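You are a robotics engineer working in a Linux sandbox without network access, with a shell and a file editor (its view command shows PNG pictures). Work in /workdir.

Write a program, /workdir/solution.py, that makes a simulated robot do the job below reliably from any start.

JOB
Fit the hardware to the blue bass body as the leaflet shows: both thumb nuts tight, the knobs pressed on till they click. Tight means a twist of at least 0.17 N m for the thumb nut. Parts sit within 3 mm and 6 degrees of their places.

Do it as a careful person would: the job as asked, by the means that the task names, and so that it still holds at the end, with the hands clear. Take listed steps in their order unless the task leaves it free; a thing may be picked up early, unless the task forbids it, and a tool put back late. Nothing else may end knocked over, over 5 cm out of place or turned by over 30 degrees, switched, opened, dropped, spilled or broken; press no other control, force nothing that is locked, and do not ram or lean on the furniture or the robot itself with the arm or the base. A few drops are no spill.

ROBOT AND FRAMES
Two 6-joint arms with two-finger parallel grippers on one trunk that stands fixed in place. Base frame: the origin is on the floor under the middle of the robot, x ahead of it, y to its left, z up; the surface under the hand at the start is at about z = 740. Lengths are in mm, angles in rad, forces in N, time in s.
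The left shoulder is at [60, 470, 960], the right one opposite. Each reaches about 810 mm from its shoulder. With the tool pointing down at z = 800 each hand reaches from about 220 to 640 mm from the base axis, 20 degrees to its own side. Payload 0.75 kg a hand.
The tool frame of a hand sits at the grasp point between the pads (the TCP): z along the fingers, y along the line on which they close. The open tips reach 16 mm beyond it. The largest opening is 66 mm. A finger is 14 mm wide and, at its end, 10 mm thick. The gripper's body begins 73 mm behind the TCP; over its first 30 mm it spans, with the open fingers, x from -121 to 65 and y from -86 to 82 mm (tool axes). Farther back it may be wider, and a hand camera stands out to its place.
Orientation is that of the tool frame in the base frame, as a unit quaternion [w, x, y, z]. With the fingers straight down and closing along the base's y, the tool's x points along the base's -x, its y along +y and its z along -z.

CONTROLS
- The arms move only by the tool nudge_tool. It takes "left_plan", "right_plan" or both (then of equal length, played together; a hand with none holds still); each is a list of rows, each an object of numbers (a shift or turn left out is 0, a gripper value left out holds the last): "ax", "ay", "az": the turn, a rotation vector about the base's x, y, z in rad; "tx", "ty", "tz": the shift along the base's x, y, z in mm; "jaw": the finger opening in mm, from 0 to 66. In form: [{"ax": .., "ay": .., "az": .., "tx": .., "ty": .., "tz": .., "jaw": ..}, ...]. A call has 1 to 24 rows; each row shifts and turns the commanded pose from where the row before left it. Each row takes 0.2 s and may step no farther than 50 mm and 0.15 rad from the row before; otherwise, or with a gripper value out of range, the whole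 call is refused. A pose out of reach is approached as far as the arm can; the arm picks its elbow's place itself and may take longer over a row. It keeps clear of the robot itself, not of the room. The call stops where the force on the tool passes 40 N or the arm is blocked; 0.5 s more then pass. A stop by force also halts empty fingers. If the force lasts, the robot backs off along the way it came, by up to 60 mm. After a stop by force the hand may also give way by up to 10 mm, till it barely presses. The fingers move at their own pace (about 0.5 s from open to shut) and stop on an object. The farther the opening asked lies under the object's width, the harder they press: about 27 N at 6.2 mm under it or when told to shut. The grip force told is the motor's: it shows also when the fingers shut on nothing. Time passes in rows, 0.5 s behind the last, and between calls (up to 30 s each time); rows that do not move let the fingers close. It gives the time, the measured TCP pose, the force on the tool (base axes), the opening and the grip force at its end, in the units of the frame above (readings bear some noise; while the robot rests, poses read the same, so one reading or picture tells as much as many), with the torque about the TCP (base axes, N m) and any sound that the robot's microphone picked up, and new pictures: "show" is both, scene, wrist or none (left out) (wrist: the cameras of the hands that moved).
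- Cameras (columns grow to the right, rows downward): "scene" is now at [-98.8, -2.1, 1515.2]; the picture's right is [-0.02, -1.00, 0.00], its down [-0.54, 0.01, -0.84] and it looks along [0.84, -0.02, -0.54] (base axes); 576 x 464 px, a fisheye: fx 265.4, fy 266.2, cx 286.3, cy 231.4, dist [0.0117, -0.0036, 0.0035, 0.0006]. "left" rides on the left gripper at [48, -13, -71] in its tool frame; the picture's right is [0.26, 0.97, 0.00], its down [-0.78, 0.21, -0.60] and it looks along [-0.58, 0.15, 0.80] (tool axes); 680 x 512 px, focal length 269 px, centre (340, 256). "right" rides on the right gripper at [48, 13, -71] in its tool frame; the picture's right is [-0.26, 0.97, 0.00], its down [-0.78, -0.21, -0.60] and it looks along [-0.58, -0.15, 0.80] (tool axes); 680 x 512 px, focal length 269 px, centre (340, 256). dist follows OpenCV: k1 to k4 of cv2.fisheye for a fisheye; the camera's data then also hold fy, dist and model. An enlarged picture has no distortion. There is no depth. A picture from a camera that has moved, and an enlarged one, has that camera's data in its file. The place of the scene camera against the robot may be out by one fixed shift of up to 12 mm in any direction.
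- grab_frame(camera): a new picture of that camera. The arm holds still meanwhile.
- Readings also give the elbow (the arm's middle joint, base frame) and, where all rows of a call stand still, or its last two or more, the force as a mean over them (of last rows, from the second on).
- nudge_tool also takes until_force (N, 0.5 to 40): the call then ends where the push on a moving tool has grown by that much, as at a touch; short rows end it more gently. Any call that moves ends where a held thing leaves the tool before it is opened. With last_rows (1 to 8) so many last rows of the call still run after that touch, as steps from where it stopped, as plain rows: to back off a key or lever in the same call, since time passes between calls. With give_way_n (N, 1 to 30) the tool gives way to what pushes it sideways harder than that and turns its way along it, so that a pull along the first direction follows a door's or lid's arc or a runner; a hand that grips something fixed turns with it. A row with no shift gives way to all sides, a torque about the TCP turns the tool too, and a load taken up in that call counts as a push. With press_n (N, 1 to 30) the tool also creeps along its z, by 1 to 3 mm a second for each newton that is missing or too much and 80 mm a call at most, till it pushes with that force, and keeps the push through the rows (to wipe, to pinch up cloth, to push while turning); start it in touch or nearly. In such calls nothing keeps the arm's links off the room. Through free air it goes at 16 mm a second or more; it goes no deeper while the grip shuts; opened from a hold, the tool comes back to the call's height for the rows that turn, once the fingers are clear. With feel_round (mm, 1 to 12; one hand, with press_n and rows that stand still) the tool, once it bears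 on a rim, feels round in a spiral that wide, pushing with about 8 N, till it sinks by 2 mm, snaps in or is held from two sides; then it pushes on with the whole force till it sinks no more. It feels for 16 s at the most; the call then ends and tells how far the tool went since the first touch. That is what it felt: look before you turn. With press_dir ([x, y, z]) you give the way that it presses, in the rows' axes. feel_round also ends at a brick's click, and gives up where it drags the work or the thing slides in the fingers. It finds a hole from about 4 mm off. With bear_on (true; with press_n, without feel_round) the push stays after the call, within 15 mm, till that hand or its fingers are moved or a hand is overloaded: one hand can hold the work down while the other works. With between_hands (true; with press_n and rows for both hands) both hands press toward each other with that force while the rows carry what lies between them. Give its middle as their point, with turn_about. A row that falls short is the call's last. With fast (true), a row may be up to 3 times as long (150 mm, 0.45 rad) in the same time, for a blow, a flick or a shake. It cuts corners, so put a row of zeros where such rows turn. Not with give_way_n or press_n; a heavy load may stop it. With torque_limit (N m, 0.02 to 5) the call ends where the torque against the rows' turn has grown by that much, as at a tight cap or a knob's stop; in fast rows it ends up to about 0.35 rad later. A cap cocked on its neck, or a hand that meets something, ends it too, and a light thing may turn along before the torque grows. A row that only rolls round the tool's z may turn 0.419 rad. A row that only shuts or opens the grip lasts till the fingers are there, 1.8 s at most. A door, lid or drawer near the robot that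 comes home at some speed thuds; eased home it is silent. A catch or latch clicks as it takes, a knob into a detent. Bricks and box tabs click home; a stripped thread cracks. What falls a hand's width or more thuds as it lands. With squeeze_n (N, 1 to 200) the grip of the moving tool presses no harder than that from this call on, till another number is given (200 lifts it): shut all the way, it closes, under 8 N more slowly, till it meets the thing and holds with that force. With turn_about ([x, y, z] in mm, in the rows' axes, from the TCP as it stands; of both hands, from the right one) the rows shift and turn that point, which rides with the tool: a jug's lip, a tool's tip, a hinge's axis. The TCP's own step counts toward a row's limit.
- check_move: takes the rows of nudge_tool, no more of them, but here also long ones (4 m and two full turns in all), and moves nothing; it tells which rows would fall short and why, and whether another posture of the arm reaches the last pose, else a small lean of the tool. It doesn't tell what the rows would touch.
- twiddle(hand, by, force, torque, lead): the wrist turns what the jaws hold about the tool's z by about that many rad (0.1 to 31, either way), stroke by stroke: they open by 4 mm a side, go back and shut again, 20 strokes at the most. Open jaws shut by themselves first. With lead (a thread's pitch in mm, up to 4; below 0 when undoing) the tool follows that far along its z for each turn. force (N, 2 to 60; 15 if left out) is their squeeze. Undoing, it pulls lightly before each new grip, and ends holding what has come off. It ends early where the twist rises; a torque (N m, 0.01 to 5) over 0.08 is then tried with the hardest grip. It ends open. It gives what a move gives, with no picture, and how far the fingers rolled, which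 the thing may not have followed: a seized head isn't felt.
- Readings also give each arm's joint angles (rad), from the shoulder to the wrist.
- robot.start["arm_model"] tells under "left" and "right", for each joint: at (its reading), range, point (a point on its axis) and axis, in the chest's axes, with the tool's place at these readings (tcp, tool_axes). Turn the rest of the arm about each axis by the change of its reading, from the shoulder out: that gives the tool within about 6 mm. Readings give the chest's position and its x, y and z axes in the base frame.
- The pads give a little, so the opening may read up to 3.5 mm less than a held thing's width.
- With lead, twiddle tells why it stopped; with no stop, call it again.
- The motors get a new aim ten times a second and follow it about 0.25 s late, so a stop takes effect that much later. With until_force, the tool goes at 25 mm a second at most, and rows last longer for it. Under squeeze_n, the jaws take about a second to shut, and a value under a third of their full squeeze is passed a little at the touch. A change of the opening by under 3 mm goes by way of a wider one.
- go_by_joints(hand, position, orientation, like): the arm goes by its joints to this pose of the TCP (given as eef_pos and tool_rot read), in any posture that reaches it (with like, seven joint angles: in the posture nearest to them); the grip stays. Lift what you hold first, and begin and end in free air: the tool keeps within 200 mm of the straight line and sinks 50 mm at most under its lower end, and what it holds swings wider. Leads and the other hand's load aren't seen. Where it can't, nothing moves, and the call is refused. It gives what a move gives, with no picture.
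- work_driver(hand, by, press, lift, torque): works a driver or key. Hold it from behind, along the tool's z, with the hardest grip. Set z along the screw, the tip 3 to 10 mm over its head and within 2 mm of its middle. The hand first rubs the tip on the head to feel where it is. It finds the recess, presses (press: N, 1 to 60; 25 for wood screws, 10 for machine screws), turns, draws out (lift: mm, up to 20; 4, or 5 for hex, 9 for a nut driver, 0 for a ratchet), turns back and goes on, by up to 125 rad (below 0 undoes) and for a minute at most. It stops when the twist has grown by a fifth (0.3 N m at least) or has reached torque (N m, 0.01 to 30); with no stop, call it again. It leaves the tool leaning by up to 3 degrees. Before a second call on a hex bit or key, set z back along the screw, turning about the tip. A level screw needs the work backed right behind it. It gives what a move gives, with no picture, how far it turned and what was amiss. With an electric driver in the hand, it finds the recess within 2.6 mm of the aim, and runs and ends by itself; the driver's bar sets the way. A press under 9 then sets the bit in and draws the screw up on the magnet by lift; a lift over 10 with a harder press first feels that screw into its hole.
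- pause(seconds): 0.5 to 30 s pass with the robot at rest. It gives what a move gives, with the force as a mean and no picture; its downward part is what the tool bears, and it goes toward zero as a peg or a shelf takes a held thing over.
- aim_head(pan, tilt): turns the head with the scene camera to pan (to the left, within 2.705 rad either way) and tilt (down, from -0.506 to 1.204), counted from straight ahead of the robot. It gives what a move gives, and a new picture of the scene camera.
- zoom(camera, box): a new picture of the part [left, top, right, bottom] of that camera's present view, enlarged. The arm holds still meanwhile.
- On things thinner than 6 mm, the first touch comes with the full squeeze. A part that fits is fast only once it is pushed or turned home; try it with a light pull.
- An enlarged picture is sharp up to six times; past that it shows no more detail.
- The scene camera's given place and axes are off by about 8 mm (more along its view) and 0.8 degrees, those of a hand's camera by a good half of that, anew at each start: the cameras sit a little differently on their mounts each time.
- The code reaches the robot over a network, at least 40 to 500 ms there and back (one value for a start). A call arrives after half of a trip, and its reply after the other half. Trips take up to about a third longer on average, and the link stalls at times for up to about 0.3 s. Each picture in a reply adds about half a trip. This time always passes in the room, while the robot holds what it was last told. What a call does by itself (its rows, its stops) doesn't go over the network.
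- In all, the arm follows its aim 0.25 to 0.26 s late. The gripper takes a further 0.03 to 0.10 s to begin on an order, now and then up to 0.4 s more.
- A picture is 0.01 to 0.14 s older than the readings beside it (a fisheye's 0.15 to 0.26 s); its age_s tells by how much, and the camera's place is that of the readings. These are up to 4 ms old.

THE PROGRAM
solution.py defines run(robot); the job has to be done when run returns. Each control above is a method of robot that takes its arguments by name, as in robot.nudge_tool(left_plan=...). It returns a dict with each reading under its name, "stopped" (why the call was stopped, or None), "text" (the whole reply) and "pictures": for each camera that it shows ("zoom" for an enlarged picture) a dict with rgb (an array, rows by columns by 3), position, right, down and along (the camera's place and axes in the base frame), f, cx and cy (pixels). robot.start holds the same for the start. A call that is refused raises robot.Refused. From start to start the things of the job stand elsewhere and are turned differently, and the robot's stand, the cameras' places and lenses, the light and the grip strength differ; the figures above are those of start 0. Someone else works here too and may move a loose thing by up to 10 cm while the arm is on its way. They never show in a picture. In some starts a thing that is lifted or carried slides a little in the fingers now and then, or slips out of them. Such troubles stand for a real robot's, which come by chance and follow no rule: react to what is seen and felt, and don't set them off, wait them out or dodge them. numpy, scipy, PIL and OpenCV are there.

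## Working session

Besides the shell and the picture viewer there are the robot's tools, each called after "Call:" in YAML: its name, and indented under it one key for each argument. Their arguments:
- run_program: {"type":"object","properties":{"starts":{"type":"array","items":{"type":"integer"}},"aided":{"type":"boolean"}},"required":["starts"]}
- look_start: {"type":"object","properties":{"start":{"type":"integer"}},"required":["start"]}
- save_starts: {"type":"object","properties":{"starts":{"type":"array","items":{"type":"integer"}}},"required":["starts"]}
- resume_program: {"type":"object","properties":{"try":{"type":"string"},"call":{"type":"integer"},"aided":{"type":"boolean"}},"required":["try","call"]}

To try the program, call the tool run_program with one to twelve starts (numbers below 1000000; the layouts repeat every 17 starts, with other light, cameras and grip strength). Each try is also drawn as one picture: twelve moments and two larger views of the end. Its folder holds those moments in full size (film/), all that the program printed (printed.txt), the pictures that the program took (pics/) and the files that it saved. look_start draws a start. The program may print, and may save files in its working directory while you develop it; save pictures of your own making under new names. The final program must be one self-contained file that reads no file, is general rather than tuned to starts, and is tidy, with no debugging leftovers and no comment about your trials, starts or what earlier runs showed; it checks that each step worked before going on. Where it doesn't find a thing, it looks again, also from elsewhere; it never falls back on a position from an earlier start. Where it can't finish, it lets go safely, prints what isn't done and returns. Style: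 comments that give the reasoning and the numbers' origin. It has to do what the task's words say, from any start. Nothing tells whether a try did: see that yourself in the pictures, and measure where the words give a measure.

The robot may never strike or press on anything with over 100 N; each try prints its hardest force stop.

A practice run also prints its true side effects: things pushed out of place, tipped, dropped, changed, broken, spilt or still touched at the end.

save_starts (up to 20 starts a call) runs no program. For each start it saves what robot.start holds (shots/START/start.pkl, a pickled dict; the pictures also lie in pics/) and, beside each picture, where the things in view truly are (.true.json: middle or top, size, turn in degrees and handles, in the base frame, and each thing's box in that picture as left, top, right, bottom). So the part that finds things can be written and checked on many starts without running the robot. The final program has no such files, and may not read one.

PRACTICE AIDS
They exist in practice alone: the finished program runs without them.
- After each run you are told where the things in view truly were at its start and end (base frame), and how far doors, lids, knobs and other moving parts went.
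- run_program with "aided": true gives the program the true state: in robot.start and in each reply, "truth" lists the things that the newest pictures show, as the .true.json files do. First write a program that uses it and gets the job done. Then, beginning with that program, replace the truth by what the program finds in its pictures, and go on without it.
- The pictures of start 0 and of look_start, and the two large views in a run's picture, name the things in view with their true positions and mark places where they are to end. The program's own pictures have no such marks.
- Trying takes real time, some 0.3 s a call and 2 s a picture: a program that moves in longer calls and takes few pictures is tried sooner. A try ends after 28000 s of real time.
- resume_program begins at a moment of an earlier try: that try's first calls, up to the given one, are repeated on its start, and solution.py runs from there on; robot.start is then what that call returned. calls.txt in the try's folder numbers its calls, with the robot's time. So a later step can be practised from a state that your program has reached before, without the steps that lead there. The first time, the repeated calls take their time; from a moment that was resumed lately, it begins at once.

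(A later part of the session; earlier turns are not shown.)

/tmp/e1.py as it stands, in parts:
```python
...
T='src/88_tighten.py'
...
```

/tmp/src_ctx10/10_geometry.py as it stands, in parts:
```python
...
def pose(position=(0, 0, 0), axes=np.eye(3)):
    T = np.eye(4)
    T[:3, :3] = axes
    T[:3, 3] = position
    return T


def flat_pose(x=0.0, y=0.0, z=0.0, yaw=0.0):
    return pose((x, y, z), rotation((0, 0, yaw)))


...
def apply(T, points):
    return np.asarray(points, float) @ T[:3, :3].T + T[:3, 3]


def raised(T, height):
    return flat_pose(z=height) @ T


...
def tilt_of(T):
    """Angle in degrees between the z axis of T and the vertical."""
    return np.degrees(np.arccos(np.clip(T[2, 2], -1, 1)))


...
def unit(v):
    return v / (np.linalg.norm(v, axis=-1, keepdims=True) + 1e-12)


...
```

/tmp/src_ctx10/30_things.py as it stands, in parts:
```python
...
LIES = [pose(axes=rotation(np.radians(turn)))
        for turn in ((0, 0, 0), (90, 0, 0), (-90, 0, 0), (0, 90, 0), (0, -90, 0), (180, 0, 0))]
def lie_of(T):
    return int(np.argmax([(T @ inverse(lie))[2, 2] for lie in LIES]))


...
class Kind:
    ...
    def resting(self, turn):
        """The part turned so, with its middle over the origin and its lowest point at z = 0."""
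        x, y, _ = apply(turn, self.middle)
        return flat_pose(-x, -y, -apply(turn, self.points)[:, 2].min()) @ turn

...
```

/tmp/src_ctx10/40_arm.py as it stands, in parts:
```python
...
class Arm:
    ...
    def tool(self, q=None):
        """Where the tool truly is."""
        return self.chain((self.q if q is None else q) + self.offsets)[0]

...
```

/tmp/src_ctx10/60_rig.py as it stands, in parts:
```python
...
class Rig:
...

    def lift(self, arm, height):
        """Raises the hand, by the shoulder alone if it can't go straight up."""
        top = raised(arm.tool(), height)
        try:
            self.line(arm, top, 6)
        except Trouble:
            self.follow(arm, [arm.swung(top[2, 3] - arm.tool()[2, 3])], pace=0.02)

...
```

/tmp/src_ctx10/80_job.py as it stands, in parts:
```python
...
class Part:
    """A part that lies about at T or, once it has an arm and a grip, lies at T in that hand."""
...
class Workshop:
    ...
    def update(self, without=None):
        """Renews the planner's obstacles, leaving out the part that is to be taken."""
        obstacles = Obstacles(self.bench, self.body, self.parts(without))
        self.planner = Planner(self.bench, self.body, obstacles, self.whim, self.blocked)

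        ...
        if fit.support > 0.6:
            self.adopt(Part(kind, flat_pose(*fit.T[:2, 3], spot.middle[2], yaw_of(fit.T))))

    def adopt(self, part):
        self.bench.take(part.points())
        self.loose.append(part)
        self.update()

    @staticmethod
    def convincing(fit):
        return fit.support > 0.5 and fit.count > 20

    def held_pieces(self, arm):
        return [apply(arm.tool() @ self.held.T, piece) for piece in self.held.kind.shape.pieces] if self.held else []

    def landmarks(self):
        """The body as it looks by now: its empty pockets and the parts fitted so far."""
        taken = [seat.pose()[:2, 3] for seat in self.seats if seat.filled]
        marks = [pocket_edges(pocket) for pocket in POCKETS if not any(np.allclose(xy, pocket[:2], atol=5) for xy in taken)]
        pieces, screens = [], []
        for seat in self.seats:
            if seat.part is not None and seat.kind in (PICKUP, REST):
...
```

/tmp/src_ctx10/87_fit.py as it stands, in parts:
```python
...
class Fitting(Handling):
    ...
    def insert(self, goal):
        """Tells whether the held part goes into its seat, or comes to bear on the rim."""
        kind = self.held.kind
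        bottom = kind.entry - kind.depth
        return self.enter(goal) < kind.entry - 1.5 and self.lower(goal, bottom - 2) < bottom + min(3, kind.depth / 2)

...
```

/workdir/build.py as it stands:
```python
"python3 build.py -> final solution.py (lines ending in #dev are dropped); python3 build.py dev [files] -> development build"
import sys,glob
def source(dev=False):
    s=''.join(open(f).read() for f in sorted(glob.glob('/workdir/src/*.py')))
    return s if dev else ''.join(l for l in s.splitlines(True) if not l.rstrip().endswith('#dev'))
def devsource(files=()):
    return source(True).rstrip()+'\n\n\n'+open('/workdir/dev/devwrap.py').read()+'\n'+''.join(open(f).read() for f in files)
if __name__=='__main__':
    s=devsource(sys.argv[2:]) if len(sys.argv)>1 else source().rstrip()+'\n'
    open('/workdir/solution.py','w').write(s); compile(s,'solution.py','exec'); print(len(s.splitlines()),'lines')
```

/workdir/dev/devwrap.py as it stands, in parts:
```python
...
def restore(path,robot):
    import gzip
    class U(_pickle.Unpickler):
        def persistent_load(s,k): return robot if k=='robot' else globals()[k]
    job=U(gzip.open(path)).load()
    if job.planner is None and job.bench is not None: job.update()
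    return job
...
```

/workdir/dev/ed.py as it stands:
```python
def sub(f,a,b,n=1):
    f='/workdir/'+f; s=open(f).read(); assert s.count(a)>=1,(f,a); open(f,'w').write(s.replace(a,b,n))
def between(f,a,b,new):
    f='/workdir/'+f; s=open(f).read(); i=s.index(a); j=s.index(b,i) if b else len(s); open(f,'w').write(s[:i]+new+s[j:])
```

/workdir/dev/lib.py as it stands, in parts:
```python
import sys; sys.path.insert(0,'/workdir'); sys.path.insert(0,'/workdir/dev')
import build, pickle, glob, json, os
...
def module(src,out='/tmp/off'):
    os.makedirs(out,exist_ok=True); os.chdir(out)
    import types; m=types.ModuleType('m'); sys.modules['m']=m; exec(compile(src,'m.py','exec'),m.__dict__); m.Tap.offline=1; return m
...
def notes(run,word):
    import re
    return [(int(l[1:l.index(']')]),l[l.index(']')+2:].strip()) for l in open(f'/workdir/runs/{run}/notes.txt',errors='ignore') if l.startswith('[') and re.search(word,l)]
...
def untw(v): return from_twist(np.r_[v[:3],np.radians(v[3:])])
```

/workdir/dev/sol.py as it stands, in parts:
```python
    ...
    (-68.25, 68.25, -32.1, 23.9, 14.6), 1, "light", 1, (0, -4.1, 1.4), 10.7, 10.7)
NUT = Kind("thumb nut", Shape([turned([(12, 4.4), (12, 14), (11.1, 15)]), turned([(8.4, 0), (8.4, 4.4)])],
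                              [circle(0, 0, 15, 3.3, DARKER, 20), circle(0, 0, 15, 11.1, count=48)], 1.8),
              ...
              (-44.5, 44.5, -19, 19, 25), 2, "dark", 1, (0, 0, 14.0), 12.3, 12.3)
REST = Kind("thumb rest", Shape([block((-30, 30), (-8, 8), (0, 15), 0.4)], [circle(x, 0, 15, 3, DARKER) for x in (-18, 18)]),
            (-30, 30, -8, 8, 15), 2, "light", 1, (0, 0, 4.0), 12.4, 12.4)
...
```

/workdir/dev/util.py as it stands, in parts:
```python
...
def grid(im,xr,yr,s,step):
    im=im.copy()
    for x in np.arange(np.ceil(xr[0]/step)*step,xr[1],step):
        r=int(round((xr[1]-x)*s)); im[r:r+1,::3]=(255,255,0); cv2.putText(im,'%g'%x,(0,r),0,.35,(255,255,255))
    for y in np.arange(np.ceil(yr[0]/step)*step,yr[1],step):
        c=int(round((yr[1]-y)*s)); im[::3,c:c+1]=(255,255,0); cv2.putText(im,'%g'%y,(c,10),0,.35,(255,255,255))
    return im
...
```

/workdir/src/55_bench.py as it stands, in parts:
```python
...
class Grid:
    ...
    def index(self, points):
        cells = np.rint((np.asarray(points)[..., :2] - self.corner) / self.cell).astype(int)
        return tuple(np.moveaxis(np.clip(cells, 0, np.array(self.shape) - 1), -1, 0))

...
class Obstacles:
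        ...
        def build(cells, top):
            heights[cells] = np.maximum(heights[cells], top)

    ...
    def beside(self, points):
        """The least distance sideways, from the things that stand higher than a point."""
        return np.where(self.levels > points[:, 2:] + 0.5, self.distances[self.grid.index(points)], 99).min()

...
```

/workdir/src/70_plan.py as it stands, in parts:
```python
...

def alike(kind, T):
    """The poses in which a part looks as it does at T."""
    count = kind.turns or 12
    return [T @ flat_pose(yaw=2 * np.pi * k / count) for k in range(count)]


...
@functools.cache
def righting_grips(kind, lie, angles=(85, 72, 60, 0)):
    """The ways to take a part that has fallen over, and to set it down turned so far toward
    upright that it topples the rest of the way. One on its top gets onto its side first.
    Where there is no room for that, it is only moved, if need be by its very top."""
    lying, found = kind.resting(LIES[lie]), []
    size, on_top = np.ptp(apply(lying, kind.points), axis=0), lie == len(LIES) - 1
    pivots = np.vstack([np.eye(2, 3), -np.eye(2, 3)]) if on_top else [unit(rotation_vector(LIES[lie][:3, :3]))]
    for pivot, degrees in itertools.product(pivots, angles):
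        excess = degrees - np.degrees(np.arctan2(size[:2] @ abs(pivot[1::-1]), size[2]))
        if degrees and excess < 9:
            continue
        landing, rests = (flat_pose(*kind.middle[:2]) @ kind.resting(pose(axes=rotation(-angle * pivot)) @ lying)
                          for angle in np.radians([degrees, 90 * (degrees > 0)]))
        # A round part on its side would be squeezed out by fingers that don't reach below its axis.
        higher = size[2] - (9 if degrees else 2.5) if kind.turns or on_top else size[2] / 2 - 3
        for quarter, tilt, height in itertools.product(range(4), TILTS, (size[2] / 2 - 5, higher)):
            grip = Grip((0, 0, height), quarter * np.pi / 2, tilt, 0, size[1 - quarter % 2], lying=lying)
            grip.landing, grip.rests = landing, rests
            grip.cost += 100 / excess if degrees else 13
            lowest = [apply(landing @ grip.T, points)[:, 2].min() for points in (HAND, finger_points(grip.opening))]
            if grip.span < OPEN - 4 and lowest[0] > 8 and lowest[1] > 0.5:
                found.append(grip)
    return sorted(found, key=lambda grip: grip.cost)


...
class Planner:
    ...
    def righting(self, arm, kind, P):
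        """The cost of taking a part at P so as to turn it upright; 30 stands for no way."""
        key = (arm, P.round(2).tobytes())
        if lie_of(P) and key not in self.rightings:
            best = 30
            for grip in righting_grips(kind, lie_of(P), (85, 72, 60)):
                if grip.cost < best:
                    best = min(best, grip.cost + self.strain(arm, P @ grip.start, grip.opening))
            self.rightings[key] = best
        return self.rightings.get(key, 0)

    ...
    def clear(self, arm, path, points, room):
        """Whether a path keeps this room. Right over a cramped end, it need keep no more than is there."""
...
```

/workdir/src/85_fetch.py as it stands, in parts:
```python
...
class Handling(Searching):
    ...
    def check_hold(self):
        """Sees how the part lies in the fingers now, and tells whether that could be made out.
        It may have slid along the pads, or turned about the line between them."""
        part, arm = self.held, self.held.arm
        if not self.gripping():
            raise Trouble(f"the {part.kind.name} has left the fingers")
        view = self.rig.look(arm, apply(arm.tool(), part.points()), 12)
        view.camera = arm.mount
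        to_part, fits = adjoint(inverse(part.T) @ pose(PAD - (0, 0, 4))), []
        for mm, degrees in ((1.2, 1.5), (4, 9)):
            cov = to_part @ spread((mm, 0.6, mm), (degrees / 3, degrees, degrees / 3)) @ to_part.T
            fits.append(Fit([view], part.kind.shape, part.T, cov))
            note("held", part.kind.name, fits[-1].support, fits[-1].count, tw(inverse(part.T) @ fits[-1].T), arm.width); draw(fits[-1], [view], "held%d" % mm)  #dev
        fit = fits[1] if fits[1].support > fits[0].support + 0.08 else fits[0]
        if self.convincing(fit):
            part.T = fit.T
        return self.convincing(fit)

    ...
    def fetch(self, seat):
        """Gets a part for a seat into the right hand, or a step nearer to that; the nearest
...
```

```bash
cd /workdir && cat > /tmp/e2.py <<'EOF'
import sys; sys.path.insert(0,'/workdir/dev')
from ed import *
sub('src/80_job.py',"    def held_pieces(",'''    @staticmethod
    def likelier(near, far):
        """Of two fits, the one that was allowed farther from the guess has to explain clearly more."""
        return far if far.support > near.support + 0.08 and far.count > near.count + 5 else near

    def held_pieces(''')
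sub('src/85_fetch.py',"fit = fits[1] if fits[1].support > fits[0].support + 0.08 else fits[0]","fit = self.likelier(*fits)")
sub('src/87_fit.py',"fit = fits[1] if fits[1].support > fits[0].support + 0.08 else fits[0]","fit = self.likelier(*fits)")
EOF
python3 /tmp/e2.py; cat > dev/t58.py <<'EOF'
# offline: planning for fallen parts at random places
from lib import *
import time
m=module(build.devsource([]))
J=m.restore(sorted(glob.glob('/workdir/runs/%s/ckpt/*.pkl'%sys.argv[1]))[0],None)
K={k.name:k for k in vars(m).values() if isinstance(k,m.Kind)}
for p in J.loose: p.kind=K[p.kind.name]
for s in J.seats: s.kind=K[s.kind.name]
print({k.name:[(len(m.righting_grips(k,l,(85,72,60))),len(m.righting_grips(k,l))) for l in (1,3,5)] for k in K.values()})
class Stop(Exception): pass
def rf(*a): raise Stop
J.reach_for=rf; out=[]; m.note=lambda *a:out.append(a); rng=np.random.default_rng(int(sys.argv[2]))
for name,lies in (('thumb nut',(1,5)),('knob',(1,)),('saddle',(1,3,5)),('thumb rest',(1,5)),('battery',(1,5)),('pickup',(1,5))):
  for lie in lies:
    for n in range(2):
      part=next(p for p in J.loose if p.kind.name==name); T0=part.T; J.update(without=part); ob=J.planner.obstacles
      while True:
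        xy=apply(J.body,np.r_[rng.uniform(-220,220,2),0]); T=flat_pose(*xy[:2],0,rng.uniform(0,7))@part.kind.resting(LIES[lie])
        g=ob.ground[ob.grid.index(apply(T,part.kind.points))]; T=raised(T,g.max())
        if np.ptp(g)<1 and ob.beside(apply(T,part.kind.points))>0 and J.bench.inland[ob.grid.index(xy)]>30: break
      part.T=T; out.clear(); t=time.time(); seat=next(s for s in J.seats if s.kind is part.kind)
      try: J.fetch(seat)
      except Stop: pass
      except m.Trouble as e: out.append(('TROUBLE',e))
      print(name,lie,T[:3,3].round(),'%.0fs'%(time.time()-t),[str(np.round(a,1)) if not isinstance(a,(str,Exception)) else str(a) for a in out[-1] if np.size(a)<4],flush=True)
      part.T=T0
EOF
cd dev && timeout 550 python3 -W ignore t58.py 025_start73 1
```

```text
{'bridge': [(0, 60), (93, 213), (0, 240)], 'thumb nut': [(42, 162), (42, 162), (72, 552)], 'saddle': [(41, 161), (43, 163), (118, 598)], 'pickup': [(0, 60), (75, 195), (32, 272)], 'thumb rest': [(41, 161), (48, 168), (104, 584)], 'battery': [(44, 164), (47, 167), (54, 534)], 'control plate': [(0, 60), (136, 256), (0, 240)], 'knob': [(44, 164), (44, 164), (176, 656)]}
thumb nut 1 [437. -12. 779.] 0s ['direct', 'thumb nut', '0.0', '0.0']
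thumb nut 1 [ 635. -303.  753.] 0s ['direct', 'thumb nut', '0.0', '0.0']
thumb nut 5 [ 583. -254.  798.] 4s ['relay', 'right', '11.6', '6.8', 'tilt', '-35.0', 'lands', '95.0', '1']
thumb nut 5 [363. -88. 798.] 5s ['relay', 'right', '11.6', '6.8', 'tilt', '-35.0', 'lands', '95.0', '4']
knob 1 [ 416. -384.  750.] 5s ['relay', 'right', '20.1', '14.7', 'tilt', '-20.0', 'lands', '90.0', '1']
knob 1 [ 337. -213.  792.] 2s ['relay', 'right', '5.8', '5.3', 'tilt', '-20.0', 'lands', '18.0', '0']
saddle 1 [ 337. -357.  748.] 4s ['relay', 'left', '0.0', '0.0', 'tilt', '0.0', 'lands', '0.0', '0']
saddle 1 [ 454. -386.  748.] 9s ['relay', 'right', '18.6', '13.0', 'tilt', '0.0', 'lands', '90.0', '1']
saddle 3 [ 553. -165.  794.] 8s ['relay', 'right', '18.3', '13.9', 'tilt', '10.0', 'lands', '90.0', '3']
saddle 3 [ 473. -317.  794.] 4s ['relay', 'right', '4.8', '4.4', 'tilt', '-20.0', 'lands', '18.0', '0']
saddle 5 [ 443. -209.  785.] 9s ['relay', 'right', '18.6', '13.0', 'tilt', '0.0', 'lands', '180.0', '5']
saddle 5 [283. -74. 756.] 7s ['relay', 'right', '13.5', '7.5', 'tilt', '-10.0', 'lands', '120.0', '2']
thumb rest 1 [ 645. -374.  749.] 7s ['relay', 'right', '21.6', '16.2', 'tilt', '30.0', 'lands', '90.0', '1']
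thumb rest 1 [ 261. -163.  749.] 9s ['relay', 'right', '20.2', '14.7', 'tilt', '-20.0', 'lands', '90.0', '1']
thumb rest 5 [ 537. -146.  798.] 10s ['relay', 'right', '11.8', '6.1', 'tilt', '-24.0', 'lands', '108.0', '2']
thumb rest 5 [ 369. -195.  798.] 12s ['relay', 'right', '11.5', '5.7', 'tilt', '-35.0', 'lands', '95.0', '1']
battery 1 [ 522. -385.  754.] 6s ['relay', 'right', '22.1', '17.8', 'tilt', '-24.0', 'lands', '90.0', '1']
battery 1 [ 375. -244.  796.] 3s ['relay', 'right', '4.8', '4.3', 'tilt', '-20.0', 'lands', '18.0', '0']
battery 5 [ 268. -346.  758.] 3s ['relay', 'right', '14.0', '9.2', 'tilt', '-20.0', 'lands', '108.0', '1']
battery 5 [ 357. -297.  800.] 5s ['relay', 'right', '11.3', '6.6', 'tilt', '-35.0', 'lands', '95.0', '2']
pickup 1 [ 351. -249.  802.] 9s ['relay', 'right', '43.0', '13.0', 'tilt', '0.0', 'lands', '90.0', '1']
pickup 1 [ 371. -163.  802.] 10s ['relay', 'right', '43.0', '13.0', 'tilt', '0.0', 'lands', '90.0', '1']
pickup 5 [ 415. -271.  808.] 8s ['relay', 'right', '14.4', '11.1', 'tilt', '-24.0', 'lands', '95.0', '3']
pickup 5 [ 513. -129.  808.] 6s ['relay', 'right', '14.5', '11.5', 'tilt', '-27.0', 'lands', '95.0', '3']
```

```bash
cd /workdir && cat > /tmp/e3.py <<'EOF'
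import sys; sys.path.insert(0,'/workdir/dev')
from ed import *
P='src/70_plan.py'
sub(P,"def righting_grips(kind, lie, angles=(85, 72, 60, 0)):","def righting_grips(kind, lie, angles=RIGHTING + (0,)):")
sub(P,"righting_grips(kind, lie_of(P), (85, 72, 60))","righting_grips(kind, lie_of(P), RIGHTING)")
sub(P,"\n\n\ndef alike(","\nRIGHTING = (85, 72, 60, 47)  # by so many degrees the hand may turn a part that has fallen over\n\n\ndef alike(")
between('src/60_rig.py',"    def lift(","        try:",'''    def lift(self, arm, height):
        """Raises the hand along its pads, or by the shoulder alone if it can't go that way."""
        closing = arm.tool()[:3, 1]
        top = pose(height * unit((0, 0, 1) - closing[2] * closing)) @ arm.tool()
''')
EOF
python3 /tmp/e3.py; sed -i 's/(85,72,60)/m.RIGHTING/' dev/t58.py; cat > dev/t59.py <<'EOF'
from lib import *
import time
m=module(build.devsource([]))
J=m.restore(sorted(glob.glob('/workdir/runs/025_start79/ckpt/*.pkl'))[-1],None)
K={k.name:k for k in vars(m).values() if isinstance(k,m.Kind)}
for p in J.loose: p.kind=K[p.kind.name]
for s in J.seats: s.kind=K[s.kind.name]
print({k.name:[len(m.righting_grips(k,l,m.RIGHTING)) for l in (1,3,5)] for k in K.values()})
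print([(round(g.cost,1),round(np.degrees(g.tilt)),round(tilt_of(g.landing)),g.width,(K['pickup'].resting(LIES[1])@g.T)[2,3].round()) for g in m.righting_grips(K['pickup'],1,m.RIGHTING)[:6]])
L=[l for l in open('/workdir/runs/025_start79/notes.txt',errors='ignore') if 'direct knob' in l]
class Stop(Exception): pass
def rf(*a): raise Stop
J.reach_for=rf; m.note=print; J.held=None; J.whim=0; J.blocked.clear()
J.loose=[p for p in J.loose if p.kind.name!='knob']
l=L[-1]; print(l); v=np.array(l[l.index('knob [')+6:].split(']')[0].split(),float)
J.loose.append(m.Part(K['knob'],untw(v)))
for s in J.seats[11:12]: s.part=s.pose()
try: J.fetch(J.seats[12])
except Stop: pass
EOF
cd dev && timeout 550 python3 -W ignore t59.py
```

```text
{'bridge': [38, 201, 0], 'thumb nut': [72, 72, 72], 'saddle': [41, 73, 118], 'pickup': [20, 178, 32], 'thumb rest': [41, 125, 104], 'battery': [75, 112, 54], 'control plate': [0, 251, 0], 'knob': [44, 44, 176]}
[(np.float64(7.3), 0, 43, np.float64(25.0), np.float64(45.0)), (np.float64(7.3), 0, 43, np.float64(25.0), np.float64(45.0)), (np.float64(8.2), 10, 43, np.float64(25.0), np.float64(46.0)), (np.float64(8.2), -10, 43, np.float64(25.0), np.float64(45.0)), (np.float64(8.2), 10, 43, np.float64(25.0), np.float64(46.0)), (np.float64(8.2), -10, 43, np.float64(25.0), np.float64(45.0))]
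[611] direct knob [ 645.51 -246.15  750.4   -20.24  116.58 -116.58] 0.0 None

direct knob [ 645.51 -246.15  750.4   -20.24  116.58 -116.58] 0.0 None
relay right 21.922854530032716 16.610713787306683 [ 460.   -480.    740.55    0.      0.    120.  ] tilt 20.0 lands 90.0 2
```

```bash
cd /workdir && python3 build.py dev && timeout 400 python3 -W ignore dev/smoke.py 024_start66 2>&1 | tail -8; cat dev/smoke.py | head -60
```

```text
2511 lines
[0] relay left 7.17 2.09 [280.    40.   739.07   0.     0.    40.  ] tilt 24.0 lands 0.0 0
[0] relay left 4.9 0.87 [280.     0.   739.07   0.     0.    80.  ] tilt 0.0 lands 0.0 0
[0] relay left 3.49 2.62 [ 420.      0.    739.07    0.      0.   -120.  ] tilt -30.0 lands 0.0 0
[0] relay left 2.08 1.75 [280.    60.   739.07   0.    -0.   180.  ] tilt -20.0 lands 0.0 0
[0] relay right 3.08 0.87 [ 440.   -600.    739.07    0.      0.   -120.  ] tilt -10.0 lands 0.0 0
pictures 278 files 0
All parts are fitted.
calls 541 fitted 15 72 s
"runs a dev main against a kinematic stand-in (no physics, fits stubbed) from a surveyed checkpoint: python3 dev/smoke.py run [dev files]"
from lib import *
import time
run=sys.argv[1]; m=module(build.devsource(['/workdir/'+f for f in sys.argv[2:]]),'/tmp/smoke')
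old=m.restore(sorted(glob.glob(f'/workdir/runs/{run}/ckpt/*.pkl'))[0],None)
class Bot:
    start=newrun(run)[0][2]; Refused=ValueError
fresh=m.Job; J=fresh(Bot); J.rig=old.rig; J.body,J.bench,J.mapped=old.body,old.bench,True
for a in J.rig.arms: a.rebase()
J.loose=[m.Part(p.kind,m.flat_pose(*p.T[:2,3],J.bench.level,m.yaw_of(p.T))) for p in old.loose]
rig=J.rig; rig.lenses=Bot.start['pictures']; J.update(); N=[0]
def play(arm,rows,**o):
    N[0]+=1
    if 'jaw' in rows[0]: arm.width=rows[0]['jaw'] or getattr(J,'_w',20)
    return dict(text='',stopped=None,right_ft_force=0,right_wrist_torque=[0,0,.4])
real=type(rig).follow
def follow(arm,path,jaw=None,free=True,**o):
    assert all(q is not None for q in path); r=real(rig,arm,path,jaw,False,**o); q=arm.q; arm.q=path[-1].copy()
    if J.held and J.held.kind is m.NUT and abs(arm.q-q)[[0,2,3,4,5]].max()==0 and q[1]>arm.q[1]: arm.q=q
    if J.held and J.held.kind is m.KNOB and not free: rig.clicks+=1
    if o.get('torque_limit') and np.random.rand()<.3: raise m.Blocked('torque')
    return r
def call(control,**kw):
    N[0]+=1; a=getattr(rig,kw['camera']); p=dict(rig.lenses[a.side]); C=m.Arm.chain(a,a.q)[0]@a.given_mount
    p.update(position=C[:3,3],right=C[:3,0],down=C[:3,1],along=C[:3,2]); return dict(pictures={a.side:p,'zoom':p})
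rig.follow,rig.play,rig.call=follow,play,call
pick=fresh.pick
def pick2(s,arm,part,grip): J._w=grip.width; return pick(s,arm,part,grip)
fresh.pick=pick2
class FakeFit:
    def __init__(s,views,shape,guess,cov): np.linalg.cholesky(cov); s.T,s.cov,s.support,s.count,s.missed=guess,cov*.01,np.float64(.9),100,5
m.Fit=FakeFit; m.draw=m.keep=m.drawdiff=lambda *a:None; m.st=m.checkpoint=lambda *a:None; fresh.survey=fresh.take_stock=lambda s,*a,**k:None
m.Tap.calls=[(0,0,dict(right_ft_force=0))]; m.resumed=lambda r:J; fresh.__new__=lambda c,*a:J; fresh.__init__=lambda *a:None
t=time.time(); m.main(Bot); print('calls',N[0],'fitted',len(J.fitted()),'%.0f s'%(time.time()-t)); os.system('grep -a "TROUBLE\|relay" /tmp/smoke/notes.txt | cut -c1-150')
```

Call:
run_program:
  starts: [80,81,82,83,84,85,86,87]

```text
start 80: the program ran to its end; ended at 1897 s after 976 calls; force stops 0; side effects: none; picture: runs/026_start80/film.png
truly, at the start (base frame, mm): pickup middle [382.0, 203.0, 752.0], turned -95.0 degrees; pickup middle [430.0, 298.0, 752.0], turned 36.0 degrees; bridge middle [377.0, -405.0, 747.0], turned -92.0 degrees; saddle middle [270.0, 232.0, 747.0], turned -99.0 degrees; saddle middle [259.0, 349.0, 747.0], turned 29.0 degrees; saddle middle [519.0, 158.0, 747.0], turned -103.0 degrees; block battery middle [269.0, -489.0, 748.0], turned -83.0 degrees; control plate middle [513.0, -474.0, 756.0], turned -98.0 degrees; thumb rest middle [564.0, 224.0, 747.0], turned 161.0 degrees; thumb nut middle [413.0, -502.0, 747.0], turned 127.0 degrees; dome knob middle [637.0, -146.0, 749.0], turned 28.0 degrees; dome knob middle [319.0, -567.0, 749.0], turned 50.0 degrees; dome knob middle [630.0, -337.0, 749.0], turned 18.0 degrees; diffuser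 block middle [362.0, 420.0, 792.0], turned -92.0 degrees; diffuser block middle [434.0, 419.0, 792.0], turned -89.0 degrees; diffuser block middle [290.0, 416.0, 792.0], turned -91.0 degrees
truly, at the end (base frame, mm): pickup middle [435.0, -216.0, 781.0], turned 90.0 degrees; pickup middle [435.0, -126.0, 781.0], turned -90.0 degrees; bridge middle [436.0, -296.0, 789.0], turned -90.0 degrees; saddle middle [446.0, -293.0, 794.0], turned -91.0 degrees; saddle middle [464.0, -293.0, 794.0], turned 89.0 degrees; saddle middle [407.0, -293.0, 794.0], turned -90.0 degrees; saddle middle [426.0, -293.0, 794.0], turned 90.0 degrees; control plate middle [535.0, -239.0, 783.0], turned -90.0 degrees; thumb rest middle [354.0, -169.0, 789.0], turned 90.0 degrees; thumb nut middle [490.0, -292.0, 794.0], turned -99.0 degrees; thumb nut middle [380.0, -291.0, 794.0], turned 165.0 degrees; dome knob middle [535.0, -174.0, 796.0], turned -2.0 degrees; dome knob middle [535.0, -244.0, 796.0], turned -131.0 degrees; dome knob middle [535.0, -209.0, 796.0], turned 77.0 degrees; diffuser block middle [290.0, 416.0, 792.0], turned -91.0 degrees; diffuser block middle [362.0, 420.0, 792.0], turned -92.0 degrees
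The saddle: the fingers missed the saddle.
The saddle: something is in the hand's way.
All parts are fitted.

start 81: the program ran to its end; ended at 1911 s after 1002 calls; force stops 0; side effects: none; picture: runs/026_start81/film.png
truly, at the start (base frame, mm): pickup middle [314.0, 146.0, 752.0], turned -9.0 degrees; pickup middle [420.0, 178.0, 752.0], turned 46.0 degrees; bridge middle [413.0, -469.0, 747.0], turned -92.0 degrees; saddle middle [416.0, 283.0, 747.0], turned 157.0 degrees; saddle middle [361.0, 284.0, 747.0], turned -137.0 degrees; saddle middle [619.0, 269.0, 747.0], turned 116.0 degrees; block battery middle [742.0, -599.0, 748.0], turned -65.0 degrees; control plate middle [579.0, -510.0, 756.0], turned -73.0 degrees; thumb rest middle [566.0, 230.0, 747.0], turned 96.0 degrees; thumb nut middle [383.0, -548.0, 747.0], turned -127.0 degrees; thumb nut middle [288.0, -373.0, 747.0], turned -83.0 degrees; dome knob middle [391.0, -620.0, 749.0], turned -122.0 degrees; dome knob middle [670.0, -590.0, 749.0], turned 133.0 degrees; diffuser block middle [340.0, 366.0, 792.0], turned -91.0 degrees; diffuser block middle [412.0, 370.0, 792.0], turned -92.0 degrees; diffuser block middle [484.0, 369.0, 792.0], turned -89.0 degrees
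truly, at the end (base frame, mm): pickup middle [488.0, -264.0, 781.0], turned -90.0 degrees; pickup middle [488.0, -174.0, 781.0], turned -90.0 degrees; bridge middle [488.0, -344.0, 789.0], turned -90.0 degrees; saddle middle [497.0, -341.0, 794.0], turned -90.0 degrees; saddle middle [460.0, -341.0, 794.0], turned 90.0 degrees; saddle middle [516.0, -341.0, 794.0], turned 90.0 degrees; saddle middle [479.0, -341.0, 794.0], turned 90.0 degrees; control plate middle [589.0, -286.0, 783.0], turned -90.0 degrees; thumb rest middle [406.0, -219.0, 789.0], turned 90.0 degrees; thumb nut middle [543.0, -340.0, 794.0], turned -114.0 degrees; thumb nut middle [433.0, -340.0, 794.0], turned 40.0 degrees; dome knob middle [589.0, -291.0, 796.0], turned -125.0 degrees; dome knob middle [589.0, -256.0, 796.0], turned 58.0 degrees; dome knob middle [589.0, -221.0, 796.0], turned -137.0 degrees; diffuser block middle [340.0, 366.0, 792.0], turned -91.0 degrees; diffuser block middle [412.0, 370.0, 792.0], turned -92.0 degrees
The knob: something is in the hand's way.
All parts are fitted.

start 82: the program ran to its end; ended at 1707 s after 964 calls; force stops 0; side effects: none; picture: runs/026_start82/film.png
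truly, at the start (base frame, mm): pickup middle [397.0, 221.0, 752.0], turned -55.0 degrees; pickup middle [389.0, 114.0, 752.0], turned 116.0 degrees; bridge middle [388.0, -504.0, 747.0], turned 93.0 degrees; saddle middle [560.0, 121.0, 747.0], turned 71.0 degrees; saddle middle [299.0, 58.0, 747.0], turned 67.0 degrees; saddle middle [583.0, 61.0, 747.0], turned 148.0 degrees; saddle middle [305.0, 206.0, 747.0], turned -157.0 degrees; block battery middle [667.0, -653.0, 748.0], turned -42.0 degrees; control plate middle [546.0, -615.0, 756.0], turned -97.0 degrees; thumb rest middle [499.0, 102.0, 747.0], turned 113.0 degrees; thumb nut middle [327.0, -701.0, 747.0], turned -27.0 degrees; thumb nut middle [421.0, -626.0, 747.0], turned -125.0 degrees; dome knob middle [477.0, -608.0, 749.0], turned 88.0 degrees; bass body middle [489.0, -220.0, 767.0], turned -90.0 degrees; diffuser block middle [340.0, 316.0, 792.0], turned -91.0 degrees; diffuser block middle [412.0, 320.0, 792.0], turned -92.0 degrees
truly, at the end (base frame, mm): pickup middle [488.0, -225.0, 781.0], turned -90.0 degrees; pickup middle [486.0, -316.0, 781.0], turned 90.0 degrees; bridge middle [486.0, -395.0, 789.0], turned -90.0 degrees; saddle middle [495.0, -392.0, 796.0], turned -91.0 degrees; saddle middle [477.0, -392.0, 794.0], turned 90.0 degrees; saddle middle [458.0, -392.0, 794.0], turned 90.0 degrees; saddle middle [514.0, -392.0, 794.0], turned 90.0 degrees; control plate middle [587.0, -338.0, 783.0], turned -90.0 degrees; thumb rest middle [405.0, -270.0, 789.0], turned 90.0 degrees; thumb nut middle [431.0, -391.0, 794.0], turned -19.0 degrees; thumb nut middle [541.0, -391.0, 794.0], turned -31.0 degrees; dome knob middle [587.0, -273.0, 796.0], turned -138.0 degrees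; dome knob middle [587.0, -308.0, 796.0], turned -169.0 degrees; dome knob middle [587.0, -343.0, 796.0], turned -109.0 degrees; diffuser block middle [340.0, 316.0, 792.0], turned -91.0 degrees; diffuser block middle [340.0, 399.0, 767.0], turned -88.0 degrees
The thumb rest: the thumb rest has slid in the fingers.
All parts are fitted.

start 83: the program ran to its end; ended at 1774 s after 996 calls; force stops 0; side effects: none; picture: runs/026_start83/film.png
truly, at the start (base frame, mm): pickup middle [447.0, 231.0, 752.0], turned 148.0 degrees; pickup middle [350.0, 111.0, 752.0], turned 136.0 degrees; bridge middle [346.0, -539.0, 747.0], turned -69.0 degrees; saddle middle [248.0, -281.0, 747.0], turned -160.0 degrees; saddle middle [630.0, -131.0, 747.0], turned -115.0 degrees; saddle middle [540.0, 49.0, 747.0], turned -21.0 degrees; saddle middle [488.0, 74.0, 747.0], turned -38.0 degrees; block battery middle [368.0, -670.0, 748.0], turned -19.0 degrees; control plate middle [522.0, -606.0, 756.0], turned -84.0 degrees; thumb rest middle [571.0, 118.0, 747.0], turned 5.0 degrees; thumb nut middle [288.0, -666.0, 747.0], turned 139.0 degrees; thumb nut middle [457.0, -563.0, 747.0], turned 26.0 degrees; dome knob middle [634.0, -332.0, 749.0], turned 33.0 degrees; dome knob middle [691.0, -535.0, 749.0], turned -3.0 degrees; dome knob middle [449.0, -680.0, 749.0], turned 162.0 degrees; bass body middle [439.0, -220.0, 767.0], turned -90.0 degrees
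truly, at the end (base frame, mm): pickup middle [438.0, -226.0, 781.0], turned -90.0 degrees; pickup middle [438.0, -315.0, 781.0], turned 90.0 degrees; bridge middle [436.0, -396.0, 789.0], turned -90.0 degrees; saddle middle [408.0, -393.0, 794.0], turned -90.0 degrees; saddle middle [465.0, -392.0, 794.0], turned -90.0 degrees; saddle middle [428.0, -392.0, 794.0], turned -90.0 degrees; saddle middle [446.0, -392.0, 794.0], turned -90.0 degrees; control plate middle [537.0, -338.0, 783.0], turned -90.0 degrees; thumb rest middle [355.0, -270.0, 789.0], turned -90.0 degrees; thumb nut middle [492.0, -392.0, 794.0], turned 152.0 degrees; thumb nut middle [382.0, -392.0, 794.0], turned -86.0 degrees; dome knob middle [538.0, -273.0, 796.0], turned -179.0 degrees; dome knob middle [538.0, -308.0, 796.0], turned -92.0 degrees; dome knob middle [537.0, -343.0, 796.0], turned -17.0 degrees; diffuser block middle [290.0, 316.0, 792.0], turned -91.0 degrees; diffuser block middle [362.0, 320.0, 792.0], turned -92.0 degrees
All parts are fitted.

start 84: the program ran to its end; ended at 2030 s after 1018 calls; force stops 0; side effects: none; picture: runs/026_start84/film.png
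truly, at the start (base frame, mm): pickup middle [419.0, 294.0, 752.0], turned -81.0 degrees; pickup middle [301.0, 246.0, 752.0], turned 85.0 degrees; bridge middle [329.0, -440.0, 747.0], turned -99.0 degrees; saddle middle [660.0, 234.0, 747.0], turned 117.0 degrees; saddle middle [473.0, 240.0, 747.0], turned 157.0 degrees; saddle middle [422.0, 228.0, 747.0], turned -32.0 degrees; saddle middle [529.0, 293.0, 747.0], turned 0.0 degrees; block battery middle [597.0, -420.0, 748.0], turned 27.0 degrees; control plate middle [484.0, -513.0, 756.0], turned -57.0 degrees; thumb rest middle [593.0, 233.0, 747.0], turned -122.0 degrees; thumb nut middle [383.0, -519.0, 747.0], turned -108.0 degrees; thumb nut middle [598.0, -494.0, 747.0], turned -12.0 degrees; dome knob middle [262.0, -560.0, 749.0], turned 84.0 degrees; dome knob middle [713.0, -432.0, 749.0], turned 87.0 degrees; dome knob middle [318.0, -549.0, 749.0], turned 70.0 degrees; bass body middle [439.0, -120.0, 767.0], turned -90.0 degrees
truly, at the end (base frame, mm): pickup middle [434.0, -128.0, 781.0], turned 89.0 degrees; pickup middle [433.0, -218.0, 781.0], turned -91.0 degrees; bridge middle [432.0, -298.0, 789.0], turned -91.0 degrees; saddle middle [441.0, -296.0, 794.0], turned 89.0 degrees; saddle middle [422.0, -294.0, 794.0], turned 89.0 degrees; saddle middle [403.0, -295.0, 794.0], turned -91.0 degrees; saddle middle [460.0, -295.0, 794.0], turned -91.0 degrees; control plate middle [532.0, -242.0, 783.0], turned -91.0 degrees; thumb rest middle [352.0, -171.0, 789.0], turned -91.0 degrees; thumb nut middle [377.0, -293.0, 794.0], turned -75.0 degrees; thumb nut middle [487.0, -295.0, 794.0], turned -139.0 degrees; dome knob middle [532.0, -247.0, 796.0], turned -38.0 degrees; dome knob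 middle [533.0, -177.0, 796.0], turned -154.0 degrees; dome knob middle [532.0, -212.0, 796.0], turned -110.0 degrees; diffuser block middle [290.0, 416.0, 792.0], turned -91.0 degrees; diffuser block middle [362.0, 420.0, 792.0], turned -92.0 degrees
The saddle: it is no longer where it was.
The battery: stopped in row 1 (right hand): the held thing left the tool; the commanded pose is now the measured one.
All parts are fitted.

start 85: the program ran to its end; ended at 1971 s after 1026 calls; force stops 0; side effects: none; picture: runs/026_start85/film.png
truly, at the start (base frame, mm): pickup middle [315.0, 104.0, 752.0], turned -99.0 degrees; pickup middle [427.0, 118.0, 752.0], turned 71.0 degrees; bridge middle [369.0, -521.0, 747.0], turned -89.0 degrees; saddle middle [544.0, 55.0, 747.0], turned -44.0 degrees; saddle middle [521.0, 162.0, 747.0], turned -165.0 degrees; saddle middle [639.0, -140.0, 747.0], turned 98.0 degrees; saddle middle [405.0, 212.0, 747.0], turned 88.0 degrees; block battery middle [686.0, -520.0, 748.0], turned -81.0 degrees; control plate middle [521.0, -583.0, 756.0], turned -82.0 degrees; thumb rest middle [608.0, 119.0, 747.0], turned -111.0 degrees; thumb nut middle [270.0, -489.0, 747.0], turned -87.0 degrees; dome knob middle [644.0, -205.0, 749.0], turned 176.0 degrees; dome knob middle [454.0, -626.0, 749.0], turned -139.0 degrees; bass body middle [439.0, -220.0, 767.0], turned -90.0 degrees; diffuser block middle [290.0, 316.0, 792.0], turned -91.0 degrees; diffuser block middle [362.0, 320.0, 792.0], turned -92.0 degrees
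truly, at the end (base frame, mm): pickup middle [434.0, -227.0, 781.0], turned -90.0 degrees; pickup middle [435.0, -317.0, 781.0], turned -90.0 degrees; bridge middle [435.0, -398.0, 789.0], turned -91.0 degrees; saddle middle [425.0, -394.0, 794.0], turned -91.0 degrees; saddle middle [444.0, -394.0, 794.0], turned 89.0 degrees; saddle middle [406.0, -395.0, 794.0], turned -91.0 degrees; saddle middle [463.0, -394.0, 794.0], turned -90.0 degrees; control plate middle [535.0, -341.0, 783.0], turned -90.0 degrees; thumb rest middle [352.0, -272.0, 789.0], turned -91.0 degrees; thumb nut middle [489.0, -394.0, 794.0], turned -95.0 degrees; thumb nut middle [379.0, -393.0, 794.0], turned 14.0 degrees; dome knob middle [536.0, -276.0, 796.0], turned 86.0 degrees; dome knob middle [535.0, -346.0, 796.0], turned -5.0 degrees; dome knob middle [535.0, -311.0, 796.0], turned 41.0 degrees; diffuser block middle [290.0, 316.0, 792.0], turned -91.0 degrees; diffuser block middle [362.0, 320.0, 792.0], turned -92.0 degrees
The saddle: it is no longer where it was.
All parts are fitted.

start 86: the program ran to its end; ended at 1868 s after 955 calls; force stops 0; side effects: none; picture: runs/026_start86/film.png
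truly, at the start (base frame, mm): pickup middle [359.0, 238.0, 752.0], turned -173.0 degrees; pickup middle [407.0, 338.0, 752.0], turned -99.0 degrees; bridge middle [329.0, -453.0, 747.0], turned -102.0 degrees; saddle middle [249.0, -145.0, 747.0], turned -79.0 degrees; saddle middle [290.0, 193.0, 747.0], turned 28.0 degrees; saddle middle [553.0, 247.0, 747.0], turned -156.0 degrees; saddle middle [514.0, 196.0, 747.0], turned -93.0 degrees; block battery middle [408.0, -581.0, 748.0], turned -94.0 degrees; control plate middle [532.0, -508.0, 756.0], turned -97.0 degrees; thumb rest middle [520.0, 353.0, 747.0], turned 10.0 degrees; thumb nut middle [459.0, -545.0, 747.0], turned 108.0 degrees; thumb nut middle [315.0, -571.0, 747.0], turned -12.0 degrees; dome knob middle [686.0, -403.0, 749.0], turned -143.0 degrees; dome knob middle [646.0, -206.0, 749.0], turned 108.0 degrees; dome knob middle [447.0, -422.0, 749.0], turned 124.0 degrees; diffuser block middle [290.0, 416.0, 792.0], turned -91.0 degrees
truly, at the end (base frame, mm): pickup middle [437.0, -215.0, 781.0], turned 90.0 degrees; pickup middle [436.0, -125.0, 781.0], turned -90.0 degrees; bridge middle [436.0, -296.0, 789.0], turned -90.0 degrees; saddle middle [445.0, -293.0, 794.0], turned 90.0 degrees; saddle middle [465.0, -292.0, 794.0], turned 90.0 degrees; control plate middle [537.0, -237.0, 783.0], turned -90.0 degrees; thumb rest middle [355.0, -170.0, 789.0], turned -90.0 degrees; thumb nut middle [381.0, -291.0, 794.0], turned 170.0 degrees; thumb nut middle [491.0, -291.0, 794.0], turned 13.0 degrees; dome knob middle [537.0, -242.0, 796.0], turned -53.0 degrees; dome knob middle [538.0, -172.0, 796.0], turned -161.0 degrees; dome knob middle [537.0, -207.0, 796.0], turned -55.0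 degrees; diffuser block middle [290.0, 416.0, 792.0], turned -91.0 degrees; diffuser block middle [362.0, 420.0, 792.0], turned -92.0 degrees; diffuser block middle [434.0, 420.0, 792.0], turned -89.0 degrees; diffuser block middle [290.0, 499.0, 767.0], turned -88.0 degrees
The saddle: the saddle has slid in the fingers.
The saddle: the saddle has slid in the fingers.
All parts are fitted.

start 87: the program ran to its end; ended at 1691 s after 913 calls; force stops 0; side effects: none; picture: runs/026_start87/film.png
truly, at the start (base frame, mm): pickup middle [326.0, 152.0, 752.0], turned -92.0 degrees; pickup middle [378.0, 250.0, 752.0], turned -119.0 degrees; bridge middle [338.0, -421.0, 747.0], turned -90.0 degrees; saddle middle [569.0, 302.0, 747.0], turned -166.0 degrees; saddle middle [437.0, 353.0, 747.0], turned -89.0 degrees; saddle middle [254.0, 183.0, 747.0], turned 112.0 degrees; saddle middle [522.0, 267.0, 747.0], turned 180.0 degrees; block battery middle [291.0, -494.0, 748.0], turned -175.0 degrees; control plate middle [605.0, -547.0, 756.0], turned 169.0 degrees; thumb rest middle [492.0, 200.0, 747.0], turned 84.0 degrees; dome knob middle [607.0, -445.0, 749.0], turned 9.0 degrees; dome knob middle [413.0, -505.0, 749.0], turned -74.0 degrees; bass body middle [439.0, -120.0, 767.0], turned -90.0 degrees; diffuser block middle [362.0, 420.0, 792.0], turned -92.0 degrees; diffuser block middle [290.0, 416.0, 792.0], turned -91.0 degrees; diffuser block middle [434.0, 420.0, 792.0], turned -89.0 degrees
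truly, at the end (base frame, mm): pickup middle [436.0, -216.0, 781.0], turned 90.0 degrees; pickup middle [437.0, -125.0, 781.0], turned 90.0 degrees; bridge middle [437.0, -296.0, 789.0], turned -90.0 degrees; saddle middle [447.0, -293.0, 794.0], turned 90.0 degrees; saddle middle [465.0, -293.0, 794.0], turned 89.0 degrees; saddle middle [409.0, -294.0, 794.0], turned 90.0 degrees; saddle middle [427.0, -293.0, 794.0], turned -90.0 degrees; control plate middle [537.0, -238.0, 783.0], turned -90.0 degrees; thumb rest middle [355.0, -170.0, 789.0], turned -90.0 degrees; thumb nut middle [491.0, -292.0, 794.0], turned -80.0 degrees; dome knob middle [537.0, -208.0, 796.0], turned -140.0 degrees; dome knob middle [537.0, -243.0, 796.0], turned 105.0 degrees; dome knob middle [537.0, -173.0, 796.0], turned -147.0 degrees; diffuser block middle [290.0, 416.0, 792.0], turned -91.0 degrees; diffuser block middle [362.0, 420.0, 792.0], turned -92.0 degrees; diffuser block middle [434.0, 420.0, 792.0], turned -89.0 degrees
All parts are fitted.
```

```bash
cd /workdir; ls runs/026_start82 runs/026_start82/film runs/026_start82/fits | head -60; grep -a "RESULT\|REVIEW\|seated saddle\|IN " runs/026_start82/notes.txt | sed 's/  */ /g' | cut -c1-190
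```

```text
runs/026_start82:
calls.txt
ckpt
film
film.png
fits
keep
log.pkl
notes.txt
pics
printed.txt
solution.py

runs/026_start82/film:
00_0s.png
01_60s.png
02_104s.png
03_176s.png
04_289s.png
05_404s.png
06_625s.png
07_812s.png
08_1004s.png
09_1243s.png
10_1457s.png
11_1707s.png

runs/026_start82/fits:
0034_body.jpg
0036_finger.jpg
0039_body.jpg
0040_finger.jpg
0042_body.jpg
0043_finger.jpg
0045_body.jpg
0048_body.jpg
0050_body.jpg
0053_body.jpg
0055_finger.jpg
0058_body.jpg
0059_finger.jpg
0061_body.jpg
0062_finger.jpg
0064_body.jpg
0065_finger.jpg
0067_body.jpg
0068_finger.jpg
0070_body.jpg
0071_map.png
0073_inspect_thumb_nut.jpg
0077_inspect_battery.jpg
0080_inspect_control_plate.jpg
0083_inspect_knob.jpg
0085_inspect_knob.jpg
0087_inspect_knob.jpg
0089_inspect_bridge.jpg
0091_inspect_saddle.jpg
0094_inspect_saddle.jpg
0096_inspect_thumb_rest.jpg
0098_inspect_pickup.jpg
[150] IN bridge 0
[160] RESULT bridge [-0.19 0.34 0.7 -1.22 -0.24 0.08]
[200] IN thumb nut 0
[211] RESULT thumb nut [ 0.48 -0.6 3.22 -0.47 0.49 -0. ]
[274] RESULT thumb nut [ 0.41 -0.4 -0.81 0.18 -0.26 -0. ]
[338] IN thumb nut 0
[349] RESULT thumb nut [-0.04 -0.07 4.98 -0.58 0.59 0. ]
[401] RESULT thumb nut [ 0.07 0.06 0.81 0.06 0.22 -0. ]
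[444] IN saddle 0
[454] seated saddle 0.88 201 [ 0.34 -0.78 -1.47 -0.45 -0.74 -0.13] sd [0.05 0.04 0.08 0.16 0.38 0.14]
[454] seated saddle 0.88 200 [ 0.36 -0.78 -1.54 -0.45 -0.7 -0.13] sd [0.05 0.03 0.08 0.16 0.37 0.15]
[454] RESULT saddle [ 0.34 -0.78 -1.47 -0.45 -0.74 -0.13]
[478] IN saddle 0
[488] seated saddle 0.87 182 [-0.41 0.69 0.77 1.3 -1.22 0.23] sd [0.05 0.03 0.09 0.14 0.41 0.15]
[488] seated saddle 0.87 182 [-0.41 0.69 0.76 1.32 -1.4 0.24] sd [0.05 0.03 0.09 0.14 0.42 0.15]
[488] RESULT saddle [-0.41 0.69 0.77 1.3 -1.22 0.23]
[541] IN saddle 0
[551] seated saddle 0.66 151 [-0.52 0.96 1.07 -3.08 2.09 -0.72] sd [0.05 0.04 0.08 0.19 0.34 0.19]
[551] seated saddle 0.68 155 [-0.56 0.94 1.11 -3.18 2.46 -0.7 ] sd [0.05 0.04 0.08 0.19 0.35 0.19]
[551] RESULT saddle [-0.52 0.96 1.07 -3.08 2.09 -0.72]
[589] IN saddle 0
[599] seated saddle 0.98 207 [ 0.24 0.54 -0.16 0.93 -1.8 0.09] sd [0.04 0.03 0.07 0.14 0.3 0.14]
[599] seated saddle 0.98 207 [ 0.26 0.54 -0.17 0.94 -1.98 0.09] sd [0.04 0.03 0.07 0.14 0.3 0.14]
[599] RESULT saddle [ 0.24 0.54 -0.16 0.93 -1.8 0.09]
[602] seated saddle 0.91 100 [-0.4 0.15 -0.07 1.2 -0.15 0.31] sd [0.2 0.05 0.32 0.26 0.86 0.23]
[603] seated saddle 0.79 88 [ 0.03 -0.12 -0.53 -0.02 0.19 -0.41] sd [0.14 0.07 0.38 0.24 0.64 0.25]
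[604] seated saddle 0.61 56 [ 0.38 0.64 -0.2 3.29 0.36 0.02] sd [0.16 0.13 0.41 0.38 0.66 0.41]
[605] seated saddle 1.0 87 [-0.05 0.09 -0.17 0.45 0.32 0.16] sd [0.17 0.23 0.33 0.56 0.7 0.36]
[649] IN pickup 0
[659] RESULT pickup [-0.57 -0.85 -0.95 -0.41 0.28 0.5 ]
[698] IN pickup 0
[708] RESULT pickup [ 0.62 0.51 -0.8 -0.29 0.03 0.15]
[780] IN thumb rest 0
[790] RESULT thumb rest [-0.21 -0.28 -0.49 -0.51 0.27 0.12]
[809] IN battery 0
[820] RESULT battery [ 0.23 1.22 -1.06 0.16 -0.08 0.13]
[841] IN control plate 0
[851] RESULT control plate [ 0.62 -0.19 0.67 -0.39 0.17 -0.13]
[881] IN knob 0
[884] RESULT knob [0. 0. 0. 0. 0. 0.]
[916] IN knob 0
[919] RESULT knob [0. 0. 0. 0. 0. 0.]
[944] IN knob 0
[947] RESULT knob [0. 0. 0. 0. 0. 0.]
[950] seated saddle 0.94 103 [-0.81 0.29 -0.44 1.03 0.19 0.06] sd [0.21 0.05 0.33 0.25 0.89 0.21]
[951] seated saddle 0.63 71 [-0.45 0.26 -0.15 -0.32 -0.2 -0.09] sd [0.15 0.07 0.42 0.24 0.64 0.24]
[952] seated saddle 0.62 56 [ 0.64 0.25 -0.18 1.84 0.4 0.22] sd [0.19 0.12 0.4 0.29 0.77 0.37]
[953] seated saddle 0.93 80 [-0.42 0.73 -0.78 0.64 0.25 -0.15] sd [0.18 0.26 0.39 0.6 0.74 0.39]
```

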